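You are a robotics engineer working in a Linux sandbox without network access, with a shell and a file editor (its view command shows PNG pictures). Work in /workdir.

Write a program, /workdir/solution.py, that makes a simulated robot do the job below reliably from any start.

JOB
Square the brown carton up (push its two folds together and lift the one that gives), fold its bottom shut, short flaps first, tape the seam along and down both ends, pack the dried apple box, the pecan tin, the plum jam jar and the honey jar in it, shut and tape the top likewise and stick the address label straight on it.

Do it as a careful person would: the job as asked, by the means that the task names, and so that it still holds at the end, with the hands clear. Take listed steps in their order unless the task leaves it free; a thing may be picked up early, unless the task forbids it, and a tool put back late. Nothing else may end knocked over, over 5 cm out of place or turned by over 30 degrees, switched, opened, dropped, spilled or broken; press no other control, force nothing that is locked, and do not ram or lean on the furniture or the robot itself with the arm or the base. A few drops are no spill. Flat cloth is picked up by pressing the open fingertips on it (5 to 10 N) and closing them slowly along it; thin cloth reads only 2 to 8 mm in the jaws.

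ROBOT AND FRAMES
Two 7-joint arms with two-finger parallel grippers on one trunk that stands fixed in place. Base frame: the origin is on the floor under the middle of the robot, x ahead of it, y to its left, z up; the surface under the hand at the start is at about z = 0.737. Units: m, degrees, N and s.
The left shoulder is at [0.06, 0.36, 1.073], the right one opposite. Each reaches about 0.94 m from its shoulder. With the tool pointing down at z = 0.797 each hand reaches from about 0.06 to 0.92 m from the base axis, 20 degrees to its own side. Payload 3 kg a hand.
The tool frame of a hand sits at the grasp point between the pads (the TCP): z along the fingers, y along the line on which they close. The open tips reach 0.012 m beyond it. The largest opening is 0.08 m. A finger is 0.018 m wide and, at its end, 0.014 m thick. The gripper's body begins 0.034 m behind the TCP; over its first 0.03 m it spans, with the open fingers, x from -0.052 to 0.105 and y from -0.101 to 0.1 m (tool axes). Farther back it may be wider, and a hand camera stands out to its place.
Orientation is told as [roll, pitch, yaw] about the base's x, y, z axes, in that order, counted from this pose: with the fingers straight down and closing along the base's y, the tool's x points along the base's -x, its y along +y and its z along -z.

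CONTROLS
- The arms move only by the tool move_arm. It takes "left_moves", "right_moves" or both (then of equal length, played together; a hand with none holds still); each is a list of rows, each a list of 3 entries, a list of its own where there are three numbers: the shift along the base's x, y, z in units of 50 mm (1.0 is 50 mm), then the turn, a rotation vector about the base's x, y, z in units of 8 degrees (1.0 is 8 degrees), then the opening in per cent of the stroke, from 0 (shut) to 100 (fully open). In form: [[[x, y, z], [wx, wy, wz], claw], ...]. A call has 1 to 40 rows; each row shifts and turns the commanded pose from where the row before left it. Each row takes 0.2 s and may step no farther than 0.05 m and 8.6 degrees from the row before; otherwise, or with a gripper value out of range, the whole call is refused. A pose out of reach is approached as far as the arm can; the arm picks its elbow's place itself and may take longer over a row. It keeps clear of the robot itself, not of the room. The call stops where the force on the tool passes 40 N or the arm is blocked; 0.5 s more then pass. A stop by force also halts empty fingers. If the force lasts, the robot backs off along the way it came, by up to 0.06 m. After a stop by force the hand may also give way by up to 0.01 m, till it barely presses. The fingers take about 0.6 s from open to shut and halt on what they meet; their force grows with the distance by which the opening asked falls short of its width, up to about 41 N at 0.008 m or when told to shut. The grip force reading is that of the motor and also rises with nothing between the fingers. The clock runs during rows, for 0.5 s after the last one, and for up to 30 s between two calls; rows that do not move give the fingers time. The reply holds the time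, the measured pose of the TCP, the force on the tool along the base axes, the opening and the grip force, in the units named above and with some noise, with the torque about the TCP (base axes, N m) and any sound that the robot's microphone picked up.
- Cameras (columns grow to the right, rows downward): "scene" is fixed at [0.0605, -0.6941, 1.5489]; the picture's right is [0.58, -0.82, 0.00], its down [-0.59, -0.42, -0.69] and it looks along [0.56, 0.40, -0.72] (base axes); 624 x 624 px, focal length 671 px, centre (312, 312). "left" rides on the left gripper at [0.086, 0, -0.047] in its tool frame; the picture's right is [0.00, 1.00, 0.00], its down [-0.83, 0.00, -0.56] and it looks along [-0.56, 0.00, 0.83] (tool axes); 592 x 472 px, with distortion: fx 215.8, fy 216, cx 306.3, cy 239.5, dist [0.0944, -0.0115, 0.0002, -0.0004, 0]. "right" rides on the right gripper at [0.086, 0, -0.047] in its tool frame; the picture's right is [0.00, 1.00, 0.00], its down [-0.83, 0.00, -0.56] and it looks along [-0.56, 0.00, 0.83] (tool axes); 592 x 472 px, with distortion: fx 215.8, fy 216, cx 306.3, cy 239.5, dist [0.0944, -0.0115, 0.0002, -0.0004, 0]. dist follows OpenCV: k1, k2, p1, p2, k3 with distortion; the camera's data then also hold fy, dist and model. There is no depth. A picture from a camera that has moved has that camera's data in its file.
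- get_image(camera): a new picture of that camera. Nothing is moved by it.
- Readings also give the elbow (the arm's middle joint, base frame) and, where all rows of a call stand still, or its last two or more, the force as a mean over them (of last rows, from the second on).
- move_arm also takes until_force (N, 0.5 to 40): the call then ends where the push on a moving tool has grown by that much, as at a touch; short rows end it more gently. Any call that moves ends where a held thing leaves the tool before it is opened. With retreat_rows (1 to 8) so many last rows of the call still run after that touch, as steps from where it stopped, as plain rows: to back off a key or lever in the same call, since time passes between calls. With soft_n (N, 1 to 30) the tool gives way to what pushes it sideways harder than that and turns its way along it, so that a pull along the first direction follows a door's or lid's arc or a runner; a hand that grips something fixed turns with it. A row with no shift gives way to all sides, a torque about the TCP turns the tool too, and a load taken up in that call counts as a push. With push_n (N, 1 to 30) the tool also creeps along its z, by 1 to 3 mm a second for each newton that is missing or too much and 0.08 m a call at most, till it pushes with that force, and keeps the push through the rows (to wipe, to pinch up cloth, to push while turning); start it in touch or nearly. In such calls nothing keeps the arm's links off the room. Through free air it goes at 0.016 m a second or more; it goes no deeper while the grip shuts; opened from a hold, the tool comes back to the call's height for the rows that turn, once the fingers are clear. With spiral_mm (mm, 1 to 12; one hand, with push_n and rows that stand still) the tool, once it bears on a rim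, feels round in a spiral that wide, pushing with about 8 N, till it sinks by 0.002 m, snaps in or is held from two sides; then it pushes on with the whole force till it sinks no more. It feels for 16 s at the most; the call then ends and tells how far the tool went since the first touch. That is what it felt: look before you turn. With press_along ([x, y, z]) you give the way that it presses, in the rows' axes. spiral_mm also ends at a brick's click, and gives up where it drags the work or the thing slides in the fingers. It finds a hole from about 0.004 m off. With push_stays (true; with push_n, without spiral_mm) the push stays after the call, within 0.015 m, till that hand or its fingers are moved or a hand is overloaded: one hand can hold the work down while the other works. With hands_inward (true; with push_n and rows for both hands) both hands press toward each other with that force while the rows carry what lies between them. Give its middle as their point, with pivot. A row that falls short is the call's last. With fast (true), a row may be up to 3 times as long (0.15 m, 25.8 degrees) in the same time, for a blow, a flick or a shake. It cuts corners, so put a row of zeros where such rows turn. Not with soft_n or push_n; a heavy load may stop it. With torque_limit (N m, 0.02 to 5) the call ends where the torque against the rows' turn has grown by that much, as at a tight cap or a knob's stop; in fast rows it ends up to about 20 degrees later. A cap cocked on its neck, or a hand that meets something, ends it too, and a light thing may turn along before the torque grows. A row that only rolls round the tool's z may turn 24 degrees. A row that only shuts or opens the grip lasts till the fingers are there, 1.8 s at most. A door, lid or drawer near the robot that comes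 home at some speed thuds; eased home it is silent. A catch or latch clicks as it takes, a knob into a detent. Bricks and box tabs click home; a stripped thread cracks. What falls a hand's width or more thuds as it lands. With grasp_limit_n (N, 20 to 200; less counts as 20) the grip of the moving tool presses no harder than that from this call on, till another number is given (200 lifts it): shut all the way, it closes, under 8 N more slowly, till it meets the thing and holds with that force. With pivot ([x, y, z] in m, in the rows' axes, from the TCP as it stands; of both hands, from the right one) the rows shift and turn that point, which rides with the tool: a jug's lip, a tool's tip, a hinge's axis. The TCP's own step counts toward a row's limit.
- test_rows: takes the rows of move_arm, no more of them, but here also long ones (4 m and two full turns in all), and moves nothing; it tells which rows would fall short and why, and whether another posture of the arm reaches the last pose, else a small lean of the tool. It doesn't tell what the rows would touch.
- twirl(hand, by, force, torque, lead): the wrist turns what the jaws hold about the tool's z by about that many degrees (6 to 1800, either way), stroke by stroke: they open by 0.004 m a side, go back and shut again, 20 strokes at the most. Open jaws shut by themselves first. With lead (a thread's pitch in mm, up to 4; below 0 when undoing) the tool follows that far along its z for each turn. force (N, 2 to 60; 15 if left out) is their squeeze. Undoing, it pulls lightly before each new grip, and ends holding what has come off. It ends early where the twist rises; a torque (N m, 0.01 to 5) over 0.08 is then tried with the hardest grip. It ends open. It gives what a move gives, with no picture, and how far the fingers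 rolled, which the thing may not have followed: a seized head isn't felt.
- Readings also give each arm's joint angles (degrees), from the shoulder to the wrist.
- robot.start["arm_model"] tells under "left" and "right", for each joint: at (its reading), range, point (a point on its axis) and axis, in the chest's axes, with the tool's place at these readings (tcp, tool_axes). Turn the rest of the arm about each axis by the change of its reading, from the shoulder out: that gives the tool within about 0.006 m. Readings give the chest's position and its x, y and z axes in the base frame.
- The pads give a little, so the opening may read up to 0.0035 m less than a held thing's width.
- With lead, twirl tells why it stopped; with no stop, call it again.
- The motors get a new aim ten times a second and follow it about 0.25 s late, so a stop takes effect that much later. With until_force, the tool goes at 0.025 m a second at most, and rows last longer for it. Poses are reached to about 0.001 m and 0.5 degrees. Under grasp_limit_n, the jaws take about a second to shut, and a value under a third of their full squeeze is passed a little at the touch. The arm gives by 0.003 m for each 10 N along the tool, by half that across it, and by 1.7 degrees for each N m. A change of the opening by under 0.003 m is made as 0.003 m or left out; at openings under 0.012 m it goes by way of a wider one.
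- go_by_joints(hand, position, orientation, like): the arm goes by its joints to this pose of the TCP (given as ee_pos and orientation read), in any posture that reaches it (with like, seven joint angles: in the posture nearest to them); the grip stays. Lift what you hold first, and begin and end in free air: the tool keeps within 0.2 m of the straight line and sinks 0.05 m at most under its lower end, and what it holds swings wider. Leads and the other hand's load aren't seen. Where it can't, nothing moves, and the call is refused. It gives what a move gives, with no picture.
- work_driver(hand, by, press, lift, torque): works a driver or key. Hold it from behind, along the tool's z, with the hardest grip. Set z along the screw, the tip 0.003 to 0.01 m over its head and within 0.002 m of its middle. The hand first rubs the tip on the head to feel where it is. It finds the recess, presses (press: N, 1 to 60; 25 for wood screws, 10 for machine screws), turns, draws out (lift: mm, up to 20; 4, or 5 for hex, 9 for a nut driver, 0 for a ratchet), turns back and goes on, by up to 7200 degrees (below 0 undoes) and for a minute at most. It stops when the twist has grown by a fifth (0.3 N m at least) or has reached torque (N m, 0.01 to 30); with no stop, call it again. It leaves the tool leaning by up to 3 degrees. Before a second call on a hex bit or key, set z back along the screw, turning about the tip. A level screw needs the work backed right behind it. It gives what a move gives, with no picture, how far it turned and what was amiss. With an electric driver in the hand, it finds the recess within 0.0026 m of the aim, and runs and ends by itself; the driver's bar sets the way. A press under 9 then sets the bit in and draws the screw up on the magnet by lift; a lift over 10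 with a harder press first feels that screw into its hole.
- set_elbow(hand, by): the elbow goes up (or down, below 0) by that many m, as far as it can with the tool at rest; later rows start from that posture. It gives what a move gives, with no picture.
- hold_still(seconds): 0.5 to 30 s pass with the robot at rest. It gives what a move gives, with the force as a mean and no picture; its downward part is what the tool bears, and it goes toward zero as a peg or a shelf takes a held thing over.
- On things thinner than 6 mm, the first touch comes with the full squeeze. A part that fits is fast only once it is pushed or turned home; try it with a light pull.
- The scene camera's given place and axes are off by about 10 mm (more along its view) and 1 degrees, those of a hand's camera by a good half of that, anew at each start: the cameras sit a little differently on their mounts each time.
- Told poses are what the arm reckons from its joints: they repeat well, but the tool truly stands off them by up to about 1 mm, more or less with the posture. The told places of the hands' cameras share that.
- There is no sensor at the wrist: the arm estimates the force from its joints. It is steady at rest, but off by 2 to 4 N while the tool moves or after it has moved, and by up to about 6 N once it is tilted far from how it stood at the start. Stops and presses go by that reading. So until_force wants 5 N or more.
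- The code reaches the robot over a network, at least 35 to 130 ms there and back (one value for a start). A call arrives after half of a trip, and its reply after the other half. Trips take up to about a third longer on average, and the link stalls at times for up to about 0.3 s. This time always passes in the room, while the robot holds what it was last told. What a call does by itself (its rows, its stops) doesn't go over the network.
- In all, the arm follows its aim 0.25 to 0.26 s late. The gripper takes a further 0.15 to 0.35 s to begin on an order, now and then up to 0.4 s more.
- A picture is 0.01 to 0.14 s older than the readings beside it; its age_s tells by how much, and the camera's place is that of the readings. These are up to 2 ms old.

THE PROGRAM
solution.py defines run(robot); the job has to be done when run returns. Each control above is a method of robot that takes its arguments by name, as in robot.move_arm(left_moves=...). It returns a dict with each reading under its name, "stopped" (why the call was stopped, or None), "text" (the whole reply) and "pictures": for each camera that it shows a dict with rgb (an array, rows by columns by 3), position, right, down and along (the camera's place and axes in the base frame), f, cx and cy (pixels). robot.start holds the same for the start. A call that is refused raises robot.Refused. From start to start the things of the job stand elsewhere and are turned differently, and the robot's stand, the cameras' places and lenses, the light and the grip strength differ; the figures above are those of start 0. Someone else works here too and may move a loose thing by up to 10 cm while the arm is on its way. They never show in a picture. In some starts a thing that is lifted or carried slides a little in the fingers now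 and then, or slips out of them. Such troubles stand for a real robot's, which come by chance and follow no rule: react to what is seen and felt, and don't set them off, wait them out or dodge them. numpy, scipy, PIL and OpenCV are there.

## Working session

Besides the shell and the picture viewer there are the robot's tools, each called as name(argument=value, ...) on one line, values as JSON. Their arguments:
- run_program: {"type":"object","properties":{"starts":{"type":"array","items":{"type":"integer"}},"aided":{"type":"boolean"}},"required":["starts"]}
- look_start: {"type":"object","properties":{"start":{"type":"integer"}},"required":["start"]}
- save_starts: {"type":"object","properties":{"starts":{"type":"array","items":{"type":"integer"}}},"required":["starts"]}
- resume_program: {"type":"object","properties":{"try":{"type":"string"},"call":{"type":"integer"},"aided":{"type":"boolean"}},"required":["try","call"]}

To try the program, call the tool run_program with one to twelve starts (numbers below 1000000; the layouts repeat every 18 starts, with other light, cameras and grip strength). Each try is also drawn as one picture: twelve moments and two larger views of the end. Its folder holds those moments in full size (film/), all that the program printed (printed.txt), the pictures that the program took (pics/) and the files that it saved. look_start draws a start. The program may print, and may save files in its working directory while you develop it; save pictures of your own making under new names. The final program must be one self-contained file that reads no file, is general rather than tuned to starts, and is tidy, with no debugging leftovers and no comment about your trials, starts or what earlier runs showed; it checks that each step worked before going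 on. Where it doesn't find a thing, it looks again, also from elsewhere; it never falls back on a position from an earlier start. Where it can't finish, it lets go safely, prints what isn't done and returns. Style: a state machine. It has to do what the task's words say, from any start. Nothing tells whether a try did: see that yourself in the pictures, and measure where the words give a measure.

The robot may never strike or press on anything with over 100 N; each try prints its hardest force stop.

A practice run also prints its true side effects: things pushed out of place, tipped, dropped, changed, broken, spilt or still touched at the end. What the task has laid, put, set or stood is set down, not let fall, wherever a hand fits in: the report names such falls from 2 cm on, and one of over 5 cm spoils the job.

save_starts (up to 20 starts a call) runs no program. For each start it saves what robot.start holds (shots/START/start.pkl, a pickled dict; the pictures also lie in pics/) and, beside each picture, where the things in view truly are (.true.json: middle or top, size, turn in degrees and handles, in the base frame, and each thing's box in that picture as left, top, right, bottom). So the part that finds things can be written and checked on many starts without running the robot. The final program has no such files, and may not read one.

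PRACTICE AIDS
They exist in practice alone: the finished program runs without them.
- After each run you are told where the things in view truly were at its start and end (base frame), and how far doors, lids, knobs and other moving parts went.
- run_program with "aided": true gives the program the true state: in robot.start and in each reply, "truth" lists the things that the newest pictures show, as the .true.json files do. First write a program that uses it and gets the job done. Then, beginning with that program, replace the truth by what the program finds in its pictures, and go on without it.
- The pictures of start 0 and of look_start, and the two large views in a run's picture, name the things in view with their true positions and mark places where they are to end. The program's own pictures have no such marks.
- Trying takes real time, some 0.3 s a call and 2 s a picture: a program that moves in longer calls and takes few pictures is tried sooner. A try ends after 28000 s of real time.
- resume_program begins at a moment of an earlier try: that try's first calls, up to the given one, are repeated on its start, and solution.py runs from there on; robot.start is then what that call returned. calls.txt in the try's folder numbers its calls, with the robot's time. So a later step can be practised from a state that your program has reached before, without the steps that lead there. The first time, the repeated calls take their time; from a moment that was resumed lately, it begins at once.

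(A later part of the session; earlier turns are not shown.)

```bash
        floor = Frame([*self.carton.at(-WIDTH / 2 * cos(self.shear), 0, 0)[:2], self.carton.yaw], self.room.table)
        self.travel({"left": floor(wall_press("left", self.shear, 0.04))[0]}, claw=50)
        self.arms.move({"left": floor(wall_press("left", self.shear, 0.004))}, 0.02)
        self.arms.press("left", 15)
        place, axes = self.arms.pose("right")
        self.arms.move({"right": [(place + floor.axes @ vec(0.03, 0, 0.02), axes)]}, 0.02)
        self.shear_tube("left", floor, self.shear, 90)
        self.note_carton(lying_carton(90), floor.pose)

    def turn_in_clamp(self, clamp_pose, angle, lift, claw):
        """Clamp the carton between both hands, lift it, turn it about their line and set it down."""
        squeeze = {"push_n": 10, "hands_inward": True, "touching": True}
        self.approach(claw=claw, **{hand: raised(clamp_pose(hand, 0, 0, 0.035), 0.06) for hand in HANDS})
        self.both(clamp_pose, [(0, 0.04, 0.012), (0, 0, 0.012)], step=0.02)
        self.both(clamp_pose, [(0,)], step=0.004)
        self.both(clamp_pose, [(0,)] * 8, **squeeze)
        turns = np.linspace(0, angle, angle // 8 + 2)
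        self.both(clamp_pose, [(0, 0.006)] + [(turned, lift) for turned in turns] + [(angle, 0.008)], step=0.025, **squeeze)
        self.both(clamp_pose, [(angle, 0.001)], step=0.003, **squeeze)
        self.both(clamp_pose, [(angle, 0.001, 0.02)], step=0.01)
        self.both(clamp_pose, [(angle, 0.05, 0.02), (angle, 0.07, 0.04)])

    def stand(self):
        self.turn_in_clamp(stand_clamp, 90, 0.014, 35)
        self.note_carton(bottom_up(0, 0, 0), self.carton.pose)
        return "fold_bottom_short"

    # ---- the bottom

    def fold_bottom_short(self):
        """Fold both short flaps well past level and hold them, so that they stay down."""
        self.see_carton(bottom_up, [(0, 0, 0, 90), (0, 0, 70, 90)], (2, 2, 2, 3))
        self.approach(claw=100, **{hand: short_pair(hand, -10, 0.12) for hand in HANDS})
        self.both(short_pair, [(-12, 0.06)], step=0.02)
        self.both(short_pair, [(angle, 0.05) for angle in range(10, 116, 15)], step=0.015)
        self.both(short_pair, [(130, 0.045), (145, 0.042)], step=0.01)
        self.arms.wait(15)
        self.both(short_pair, [(125, 0.045), (100, 0.05), (70, 0.05), (10, 0.125)], step=0.02)
        return "turn"

    def turn(self):
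        """Take a long flap and swing the carton to the work spot, with its seam pointing ahead."""
        self.see_carton(bottom_up, [(0, 0, 87, 90)], (2, 2, 2, 3))
        if norm((self.carton.pose - self.spot) * (1, 1, 0.002)) < 0.004 * self.visits["turn"]:
            return "fold_bottom_long"
        frames = [Frame(pose, self.room.table) for pose in np.linspace(self.carton.pose, self.spot, 20)]
        pinch = max((flap_pinch(-1, BOTTOM_HINGE, camera) for camera in (X, -X)),
                    key=lambda pose: min(ease("right", *f(pose)[0]) for f in frames))
        self.park("left")
        self.approach(right=raised(pinch, 0.05), claw=40)
        self.go(right=[pinch], step=0.02)
        self.arms.grip("right", 0, grasp_limit_n=200)
        self.arms.move({"right": [f(pinch)[0] for f in frames]}, 0.02)
        self.arms.grip("right", 40)
        self.lift("right", 0.06)
        self.note_carton(bottom_up(0, 0, 87), self.spot)
        return "turn"

    def push_long_flaps(self, hinge, stages):
        self.both(long_push, [(hinge, *stage) for stage in stages], step=0.015)

    def fold_bottom_long(self):
        self.approach(claw=100, **{hand: long_push(hand, BOTTOM_HINGE, -25, 0.12) for hand in HANDS})
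        for angle in (-10, 10, 20, 30, 40):
            self.push_long_flaps(BOTTOM_HINGE, [(angle, 0.07)])
        self.push_long_flaps(BOTTOM_HINGE, [(50, 0.055), (65, 0.04), (80, 0.04), (90, 0.04)])
        self.set_long_flaps(BOTTOM_HINGE, 0.04)
        return "tape_bottom"

    def set_long_flaps(self, hinge, radius):
        """Hold the long flaps shut for a while, so that they spring back less."""
        self.push_long_flaps(hinge, [(94, radius)])
        self.arms.wait(10)
        self.push_long_flaps(hinge, [(80, radius), (60, radius), (40, radius), (0, 0.08), (-25, 0.12)])

    def tape_bottom(self):
        self.tape(BOTTOM_HINGE + BOARD / 2, lambda right, left: bottom_up(right, left, 88))
        return "flip"

    # ---- taping

    def tape(self, top, model):
        if min(self.see_carton(model, [(53, 53), (90, 90)], (6, 6))) < 35:
            raise Trouble("the long flaps have sprung open")
        self.locate(GUN, self.look(self.room.things.get(GUN, self.carton).origin, 0.4, right=(0, 15)))
        if self.gun_place is None:
            self.gun_place = self.room.things[GUN].pose
        self.take(GUN, "right", lambda found: GUN_GRASP, claw=60)
        self.approach(right=gun_pose(0.16, top + 0.1, 100))
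        self.arms.view("right")
        self.lay_tape(top, GUN_GRASP)
        self.note_carton(model(90, 90), self.carton.pose)
        self.park("left")
        self.put("right", self.gun_place)
        self.park("right")
        if min(self.see_carton(model, [(90, 90), (53, 53)], (4, 4))) < 80:
            raise Trouble("the tape does not hold the flaps")

    def lay_tape(self, top, grasp):
        """Up the far end, along the seam and down the near end, then tilt the gun to cut."""
        def roll(stages, step):
            self.go(right=[rolling(x, top + z, facing, slope, grasp) for x, z, facing, slope in stages],
                    step=step, touching=True)

        def hold(pose_of, force):
            self.approach(left=pose_of(top, 0.07), claw=100)
            self.go(left=[pose_of(top, 0)], step=0.01)
            self.arms.press("left", force)

        end, tab = HALF_LENGTH, -0.049
        hold(seam_hold, 25)
        self.go(right=[gun_pose(0.15, top + 0.02, 105, grasp), gun_pose(0.15, top + tab, 105, grasp)], step=0.02)
        self.go(right=[gun_pose(0.142, top + tab, 105, grasp)], step=0.005)
        roll([(end, tab, 0, 105)], 0.005)
        roll([(end, 0, 0, 105)], 0.01)
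        roll([(end, 0, facing, 105) for facing in (30, 60, 90)] + [(0.11, 0, 90, 105)], 0.008)
        roll([(0.02, 0, 90, 100)], 0.012)
        self.go(left=[seam_hold(top, 0.035)], step=0.02)
        self.go(left=[(vec(-0.05, 0.15, top + 0.07), seam_hold(top, 0)[1])])
        hold(edge_hold, 20)
        roll([(x, 0, 90, slope) for x, slope in np.linspace((0.02, 100), (-0.1, 30), 12)], 0.025)
        roll([(-end, 0, facing, 30) for facing in (90, 120, 150, 180)] + [(-end, -0.01, 180, 30)], 0.008)
        roll([(-end, tab, 180, 30)], 0.01)
        self.arms.heard = ""
        for slope in (40, 45, 50, 55):
            roll([(-end, tab, 180, slope - 2), (-end, tab, 180, slope)], 0.04)
            if "snap" in self.arms.heard:
                break
        self.go(right=[gun_pose(-0.16, top + tab, slope, grasp), gun_pose(-0.165, top + 0.07, slope, grasp)], step=0.015)
        self.lift("left", 0.08)

    def flip(self):
        self.make_room((self.closing.points, [self.carton.pose]))
        self.see_carton(lambda: bottom_up(90, 90, 90), [()], ())
        self.turn_in_clamp(flip_clamp, 180, 0.05, 60)
        self.note_carton(upright(*OPEN), self.carton.pose)
        self.reserved = np.zeros((0, 3))
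        return "splay"

    # ---- packing

    def see_open_carton(self, views=None):
        return self.see_carton(upright, [(-52, 0, 0, 0), OPEN], (8, 4, 3, 3), views)

    def splay(self):
        """Bend the right flap out of the hand's way while the left hand steadies the carton."""
        self.see_carton(upright, [OPEN, (-52, 0, 0, 0)], (4, 4, 3, 3))
        self.approach(left=flap_brace(0, 0.05), claw=40)
        self.go(left=[flap_brace(0)], step=0.02)
        self.arms.grip("left", 0, grasp_limit_n=200)
        self.go(left=[flap_brace(15)])
        self.approach(right=splay_push(7, 0.125, 12), claw=100)
        self.go(right=[splay_push(14, 0.06, 12), splay_push(0, 0.06, 12), splay_push(-15, 0.06, 12)], step=0.02)
        self.go(right=[splay_push(angle, 0.06) for angle in (-30, -45, -60, -75, -85)], step=0.02)
        self.arms.wait(6)
        self.go(right=[splay_push(angle, 0.06) for angle in (-60, -40, -25)] + [splay_push(-25, 0.14)], step=0.02)
        self.go(left=[flap_brace(5)])
        self.arms.grip("left", 40)
        self.go(left=[flap_brace(5, 0.06)])
        self.note_carton(upright(-52, -5, 0, 0), self.carton.pose)
        return "pack" if self.see_open_carton()[0] < -35 else "splay"

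    def pack(self):
        name = GOODS[len(self.packed)]

        def choose(found):
            for grasp in self.grasps(name, found, "right", packing=True):
                return grasp
            raise Trouble(f"the right hand cannot take the {name} where it is")

        self.locate(name, self.look(self.room.things.get(name, self.carton).origin, 0.4, left=(-30, 12)))
        if not self.grasps(name, self.room.things[name], "right", packing=True):
            if not self.shift_good(name, for_packing=True):
                raise Trouble(f"no hand can take the {name}")
        self.see_open_carton()
        self.park("left")
        grasp = self.take(name, "right", choose)
        if name in JAR_LEAN:
            self.pack_jar(1 if name == JAM else -1, JAR_LEAN[name], grasp[0][2])
        else:
            self.pack_box(-1 if name == APPLES else 1, grasp[0][2])
        self.packed.append(name)
        return "pack" if len(self.packed) < len(GOODS) else "fold_top_short"

    def pack_box(self, end, height):
        """Set the box down as near its end of the carton as the hand gets, then push it the rest."""
        along, lean, push_lean = (0.019, 0, 8) if end > 0 else (0.026, 12, 0)
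        floor = height + 0.01
        self.approach(right=box_slot(end, along - 0.016, 0.245, lean))
        self.go(right=[box_slot(end, along - 0.016, floor + 0.05, lean)], step=0.03)
        self.go(right=[box_slot(end, along + x, floor + z, lean) for x, z in ((-0.016, 0.015), (0, 0.008), (0, 0))],
                step=0.015)
        self.release("right", 85)
        behind = by_tips(*box_slot(end, along + TIP * sin(lean) - 0.045, 0.024, push_lean))
        self.go(right=[box_slot(end, along - 0.008, floor + 0.035, lean)], step=0.015)
        self.go(right=[raised(behind, 0.028)], claw=0)
        self.arms.grip("right", 0)
        self.go(right=[behind, box_slot(end, 0.008, 0.036, push_lean / 3)], step=0.008)
        for claw in (50, 100):
            self.arms.grip("right", claw)
        self.go(right=[box_slot(end, 0.013, 0.036)])
        self.go(right=[box_slot(end, 0, 0.045), box_slot(end, 0, 0.23)], claw=90)

    def pack_jar(self, side, lean, height):
        self.approach(right=jar_slot(side, lean, 0.265))
        self.go(right=[jar_slot(side, lean, height + 0.065)], step=0.03)
        self.go(right=[jar_slot(side, lean, height + 0.015)], step=0.015)
        self.go(right=[jar_slot(side, lean, height + 0.005)], step=0.005)
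        self.release("right", 85)
        self.go(right=[jar_slot(side, lean, 0.24)])

    # ---- the top

    def fold_top_short(self):
        for end, angles in ((-1, (-52, 0, 0, 0)), (1, (-52, 0, 0, 70))):
            self.see_carton(upright, [angles], (8, 4, 5, 5))
            self.park("left")
            self.approach(right=raised(short_push(end, -10, 0.085, 45), 0.06), claw=40)
            self.go(right=[short_push(end, -10, 0.085, 45)], step=0.03)
            for stage in ((10, 0.085, 45), (30, 0.085, 45), (45, 0.085, 45), (60, 0.07, 30), (75, 0.06, 10),
                          (90, 0.05), (110, 0.04), (128, 0.04)):
                self.go(right=[short_push(end, *stage)], step=0.012)
            self.arms.wait(6)
            self.go(right=[short_push(end, *stage) for stage in ((100, 0.04), (80, 0.04), (50, 0.06), (20, 0.14))],
                    step=0.02)
        return "fold_top_long"

    def fold_top_long(self):
        """The right hand holds the short flaps down until the left flap lies over them, then folds its own."""
        def push(hand, *stages):
            self.go(**{hand: [long_push(hand, TOP_HINGE, *stage) for stage in stages]}, step=0.012)

        self.see_carton(upright, [(-52, 0, 70, 70)], (8, 4, 5, 5))
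        self.approach(left=raised(long_push("left", TOP_HINGE, -25, 0.08, 88), 0.05), right=short_hold(0.13), claw=100)
        self.go([long_push("left", TOP_HINGE, -25, 0.08, 88)], [short_hold(0.04)])
        self.go(right=[short_hold(-0.004)], step=0.01)
        for angle, radius in ((0, 0.078), (15, 0.078), (30, 0.076), (42, 0.07)):
            push("left", (angle, radius, 88))
        place, axes = short_hold(0)
        self.go(right=[(place + vec(0, -0.01, 0.03), axes), (place + vec(0, -0.15, 0.13), axes)])
        push("left", (60, 0.062, 75), (80, 0.055, 60), (90, 0.052))
        self.arms.press("left", 20)
        self.approach(right=raised(long_push("right", TOP_HINGE, -75, 0.105, 75), 0.06))
        push("right", (-75, 0.105, 75), (-65, 0.075, 75))
        for pair in ((-45, -30), (-15, 0), (15, 30), (45, 60), (75, 90)):
            push("right", *((a, min(0.072, 0.09 - a * 0.00045), min(75, 110 - a * 0.6)) for a in pair))
        self.set_long_flaps(TOP_HINGE, 0.05)
        self.note_carton(upright(53, 53, 80, 80), self.carton.pose)
        return "tape_top"

    def tape_top(self):
        self.tape(TOP_HINGE + BOARD / 2, lambda right, left: upright(right, left, 85, 85))
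        return "label"

    # ---- the label

    def label(self):
        feeder = self.room.things[LABEL]
        hand, camera = max(itertools.product(HANDS, (Y, -Y)), key=lambda way: min(
            self.fits(way[0], feeder(label_pinch(-0.04, 0.01, way[1]))[0], 50, LABEL),
            ease(way[0], *feeder(label_pinch(0, 0.03, way[1]))[0]),
            ease(way[0], *self.carton(label_lay(-0.02, 0.1, 50, way[1]))[0]), 0.03))
        self.park(*(other for other in HANDS if other != hand))
        views = [self.look(feeder.at(-0.02, 0, FEEDER_HEIGHT), 0.24, **{hand: (feeder.yaw + yaw, 30)})[0]
                 for yaw in (35, -35)]
        feeder = self.locate(LABEL, views)

        def pinch(*stages, **options):
            self.arms.move({hand: feeder(*(label_pinch(*stage, camera) for stage in stages))}, **options)

        self.travel({hand: feeder(label_pinch(-0.04, 0.08, camera))[0]}, claw=50)
        pinch((-0.03, 0.01))
        pinch((0, 0.01), step=0.01)
        pinch((0.003, 0.017), claw=0, step=0.001, grasp_limit_n=20)
        self.arms.wait(0.5)
        pinch((0, 0.04), (-0.03, 0.07), step=0.01)
        pinch((-0.08, 0.16), step=0.02)
        self.arms.move({hand: blend(hand, self.arms.pose(hand), self.carton(label_lay(-0.014, 0.13, 55, camera))[0])}, 0.03)
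        self.go(**{hand: [label_lay(0.061 - np.sqrt(0.109 ** 2 - height ** 2), height, lean, camera)
                          for height, lean in ((0.09, 53), (0.07, 50), (0.05, 46), (0.035, 44))]}, step=0.01)
        place, axes = label_lay(-0.046, 0.026, 42, camera)
        self.go(**{hand: [(place, axes)]}, step=0.004)
        up = axes[:, 1] * np.sign(axes[2, 1])
        self.go(**{hand: [(place + up * 0.006, axes)]}, claw=15, step=0.002, grasp_limit_n=200)
        self.go(**{hand: [(place + up * 0.02, axes)]}, claw=50, step=0.005)
        self.go(**{hand: [(place + up * 0.02 - X * 0.035, axes)]}, step=0.004)
        self.go(**{hand: [(place + up * 0.02 + vec(-0.055, 0, 0.05), axes)]}, step=0.01)
        self.park("left")
        for along in (0, 0.023, 0.046, -0.023, -0.046):
            pose = label_lay(along, TIP + 0.003, 0, -X)
            self.approach(right=raised(pose, 0.022), claw=35)
            self.go(right=[pose], step=0.012)
            self.arms.press("right", 10)
            self.lift("right", 0.03)
        return "done"


def run(robot):
    Job(robot).run()
E
cat > src/z_dev.py <<'E'


# ======================================================================= DEV ONLY
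import pickle, base64, time, traceback, sys, zlib
np.set_printoptions(precision=1, suppress=True, linewidth=200)
TR = {}; FRESH = {}; NC = [0]; SHOTS = []
def log(*a):
    with open('log.txt', 'a') as f: print(*a, file=f)
def _f(v, k=1, d=0): return ','.join('%.*f' % (d, x * k) for x in v)
def _angles():
    return ' '.join(''.join(w[0] for w in n.split()[2:]) + '%d' % t['now'] for n, t in sorted(FRESH.items()) if 'now' in t and 'carton' in n and abs(t['now']) >= 2 and abs(t['now'] - 90) > 1 and 'back wall' not in n and 'right wall' not in n)
def _carton():
    t = FRESH.get('brown carton')
    return 'c%s y%.0f t%d' % (_f(t['centre'], 1000), t['yaw'], t['tilt']) if t else ''
def _take(r):
    tr = r.get('truth') or []
    if isinstance(tr, dict): tr = tr['things']
    FRESH.clear(); FRESH.update({t['name']: t for t in tr}); TR.update(FRESH)
def _where():
    f = sys._getframe(2); out = []
    while f:
        if isinstance(f.f_locals.get('self'), Worker) and f.f_code.co_name not in ('go', 'both', 'run', 'wrapped', 'push_long_flaps', 'roll', 'push', 'pinch'): out.append(f.f_code.co_name)
        f = f.f_back
    return out[0] if out and out[0] != 'travel' else '>' + (out[1] if len(out) > 1 else '')
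_call = Arms.call
def call(self, control, **k):
    NC[0] += 1
    try: r = _call(self, control, **k)
    except Trouble as e: log('#%d REFUSED' % NC[0], str(e)[:200]); raise
    _take(r)
    if control == 'get_image':
        h = k['camera']; p = dict(r['pictures'][h]); p['rgb'] = cv2.imencode('.png', np.asarray(p['rgb']))[1]
        with open('shots.pkl', 'ab') as f: pickle.dump(dict(n=NC[0], hand=h, pic=p, pose=self.pose(h), w=self.opening(h), T=dict(FRESH), tag=_where(), state=STATE[0]), f)
        log('#%d pic' % NC[0], h); return r
    hs = [h for h in HANDS if h + '_moves' in k or k.get('hand') == h or control == 'hold_still']
    s = ' | '.join('%s %s F%s w%.0f' % (h[0].upper(), _f(r[h + '_ee_pos'], 1000), _f(r[h + '_force']), r[h + '_grip_width'] * 1000) + (' M%s' % _f(r[h + '_moment'], 1, 1) if norm(r[h + '_moment']) > .45 else '') + (' e%.0f' % (1000 * norm(self.aim[h][0] - self.pose(h)[0])) if control == 'move_arm' and len(k[h + '_moves']) < 40 and norm(self.aim[h][0] - self.pose(h)[0]) > .003 else '') for h in hs)
    extra = ' '.join(l for l in r['text'].split('\n') if not l.startswith(('left_', 'right_', 'chest', 't:')) and 'joints allow' not in l and ' so far' not in l)
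    log('#%d' % NC[0], _where(), s, _angles(), _carton(), ('!! ' + extra[:230]) if extra.strip() else '')
    if 'reach' in extra: log('    joints', *[_f(r[h + '_joint angles']) for h in hs])
    return r
Arms.call = call
def true_pose(name):
    t = FRESH.get({GUN: 'red tape gun'}.get(name, name)) or TR.get({GUN: 'red tape gun'}.get(name, name))
    if not t: return None
    p = vec(*t['centre'][:2], t['yaw'] + (90 if name in (LABEL, LEAFLET) else 0))
    p[:2] += (rot(Z, p[2]) @ {GUN: vec(.036, .0095, 0), LEAFLET: vec(-.091, 0, 0)}.get(name, 0 * X))[:2]
    return p
_match = Worker.match
def match(self, name, *a, **k):
    m = _match(self, name, *a, **k); p = true_pose(name)
    log('   see', name, _f(m.pose, 1, 3), 'trust %.2f' % m.trust, 'shape%d' % SHAPES[name].index(m.shape), '' if p is None else 'err %s %.1f' % (_f(m.pose[:2] - p[:2], 1000), 0 if 'jar' in name else wrap(m.yaw - p[2], 180)))
    return m
Worker.match = match
_see = Worker.see_carton
def see_carton(self, *a, **k):
    r = _see(self, *a, **k); c = self.carton; s = ''
    for a, b in (('brown carton left wall', 'brown carton right wall'), ('brown carton', 'brown carton back wall')):
        if a in FRESH and b in FRESH: s = 'err %s' % _f(c.pose[:2] - (vec(*FRESH[a]['centre']) + FRESH[b]['centre'])[:2] / 2, 1000)
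    if 'brown carton' in FRESH: s += ' yaw %.1f' % wrap(c.yaw - FRESH['brown carton']['yaw'], 180)
    log('   see carton', _f(c.pose, 1, 3), r, 'trust %.2f' % c.trust, s, '|', _angles()); return r
Worker.see_carton = see_carton
STATE = ['']
def dump(job):
    d = {k: v for k, v in job.__dict__.items() if k not in ('arms', 'room', 'squaring', 'closing', 'held', 'reserved')}
    d['cams'] = {h: c.__dict__ for h, c in job.arms.cameras.items()}; d['claw'] = job.arms.claw
    d['room'] = job.room.table, job.room.top, {n: (f.pose, f.shape.solid if n == CARTON else SHAPES[n].index(f.shape)) for n, f in job.room.things.items()}
    return base64.b64encode(zlib.compress(pickle.dumps(d))).decode()
def load(job, text):
    d = pickle.loads(zlib.decompress(base64.b64decode(text)))
    for h, c in d.pop('cams').items(): job.arms.cameras[h].__dict__.update(c)
    job.arms.claw = d.pop('claw'); z, top, things = d.pop('room'); job.room = Room(z, top)
    for n, (p, s) in things.items():
        if n == CARTON: job.note_carton(s, p)
        else: job.room.things[n] = Found(SHAPES[n][s], p, z, 1)
    d.pop('visits'); job.__dict__.update(d)
def _wrap(name):
    inner = getattr(Job, name)
    def wrapped(self):
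        STATE[0] = name
        log('== %s @%d t%.0f real%.0f' % (name, NC[0], self.arms.reading['t'], time.time() - T0))
        with open('states.txt', 'a') as f: print(NC[0], name, dump(self), file=f)
        if name == STOP: raise SystemExit
        try: return inner(self)
        except Trouble as e:
            log('TROUBLE', name, e); NT[0] += 1
            if NT[0] > MAXT: raise SystemExit
            raise
    setattr(Job, name, wrapped)
for _n in Job.STEPS: _wrap(_n)
_feel = Job.feel_table
def feel(self):
    z = self.room.table; _feel(self); t = TR.get('red tape gun') or TR.get('pecan tin')
    if t: log('   table seen %.1f felt %.1f' % tuple(1000 * (v - t['foot_top_z'][0]) for v in (z, self.room.table)))
Job.feel_table = feel
T0 = time.time(); NT = [0]; STOP = None; RESUME = None; MAXT = 2
def run(robot):
    _take(robot.start); job = Job(robot)
    try:
        if RESUME: NC[0] = RESUME[0]; load(job, RESUME[2]); job.run(RESUME[1])
        else: job.run()
    except SystemExit: pass
    except Exception: log('CRASH', traceback.format_exc())
    log('END', STATE[0], 't%.0f real%.0f' % (job.arms.reading['t'], time.time() - T0))
E
cat > tools/build.sh <<'E'
#!/bin/bash
# build.sh final | build.sh dev [STOP=state] [MAXT=n] [from=rundir:state[:k]]
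cd /workdir; cat src/[a-y]_*.py | grep -v '#DEV' > solution.py
[ "$1" = final ] && exit
cat src/z_dev.py >> solution.py; shift
for a in "$@"; do case $a in
 STOP=*) echo "STOP='${a#STOP=}'" >> solution.py;;
 MAXT=*) echo $a >> solution.py;;
 +*) cat ${a#+} >> solution.py;;
 from=*) IFS=: read d s k <<< "${a#from=}"; l=$(grep " $s " runs/$d/states.txt | sed -n "${k:-1}p"); set -- $l; echo "RESUME=($1,'$2','$3')" >> solution.py; echo resume $d call $1;;
esac; done
python3 -c "import ast;ast.parse(open('solution.py').read())"
E
chmod +x tools/build.sh; mv src/base0.py exp/; mv src/dev.py exp/dev.py; tools/build.sh dev STOP=fold_bottom_long MAXT=0; python3 -c "
exec(open('solution.py').read()); print(CAMERA_AXES.T.round(3).tolist()); print(gun_pose(0,0,30)); print(tool(Y,-X*cos(30)+Z*sin(30)), -tool(Y,-X*cos(30)+Z*sin(30))@vec(-.1935,-.033,0)*1000, gun_pose(0,0,30)[0]*1000)"
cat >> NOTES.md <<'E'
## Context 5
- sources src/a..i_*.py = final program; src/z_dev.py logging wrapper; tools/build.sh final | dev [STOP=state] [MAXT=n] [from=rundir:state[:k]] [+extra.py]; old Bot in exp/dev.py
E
```

```text
[[0.0, 1.0, 0.0], [-0.828, 0.0, -0.561], [-0.561, 0.0, 0.828]]
(array([-0.2,  0. ,  0.1]), array([[-0.9,  0.5,  0. ],
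       [ 0. ,  0. ,  1. ],
       [ 0.5,  0.9,  0. ]]))
[[-0.9  0.5  0. ]
 [ 0.  -0.   1. ]
 [ 0.5  0.9  0. ]] [-151.1    0.   125.3] [-151.1    0.   125.3]
```

```bash
cd /workdir && ls && wc -l src/*.py && cat tools/build.sh
```

```text
data
exp
pics
runs
shots
solution.py
src
start0
tools
view
   83 src/a_base.py
   59 src/b_shapes.py
  266 src/c_vision.py
  130 src/d_things.py
  161 src/e_poses.py
  182 src/f_plan.py
   95 src/g_arms.py
  260 src/h_worker.py
  518 src/i_job.py
  103 src/z_dev.py
 1857 total
#!/bin/bash
# build.sh final | build.sh dev [STOP=state] [MAXT=n] [from=rundir:state[:k]]
cd /workdir; cat src/[a-y]_*.py | grep -v '#DEV' > solution.py
[ "$1" = final ] && exit
cat src/z_dev.py >> solution.py; shift
for a in "$@"; do case $a in
 STOP=*) echo "STOP='${a#STOP=}'" >> solution.py;;
 MAXT=*) echo $a >> solution.py;;
 +*) cat ${a#+} >> solution.py;;
 from=*) IFS=: read d s k <<< "${a#from=}"; l=$(grep " $s " runs/$d/states.txt | sed -n "${k:-1}p"); set -- $l; echo "RESUME=($1,'$2','$3')" >> solution.py; echo resume $d call $1;;
esac; done
python3 -c "import ast;ast.parse(open('solution.py').read())"
```

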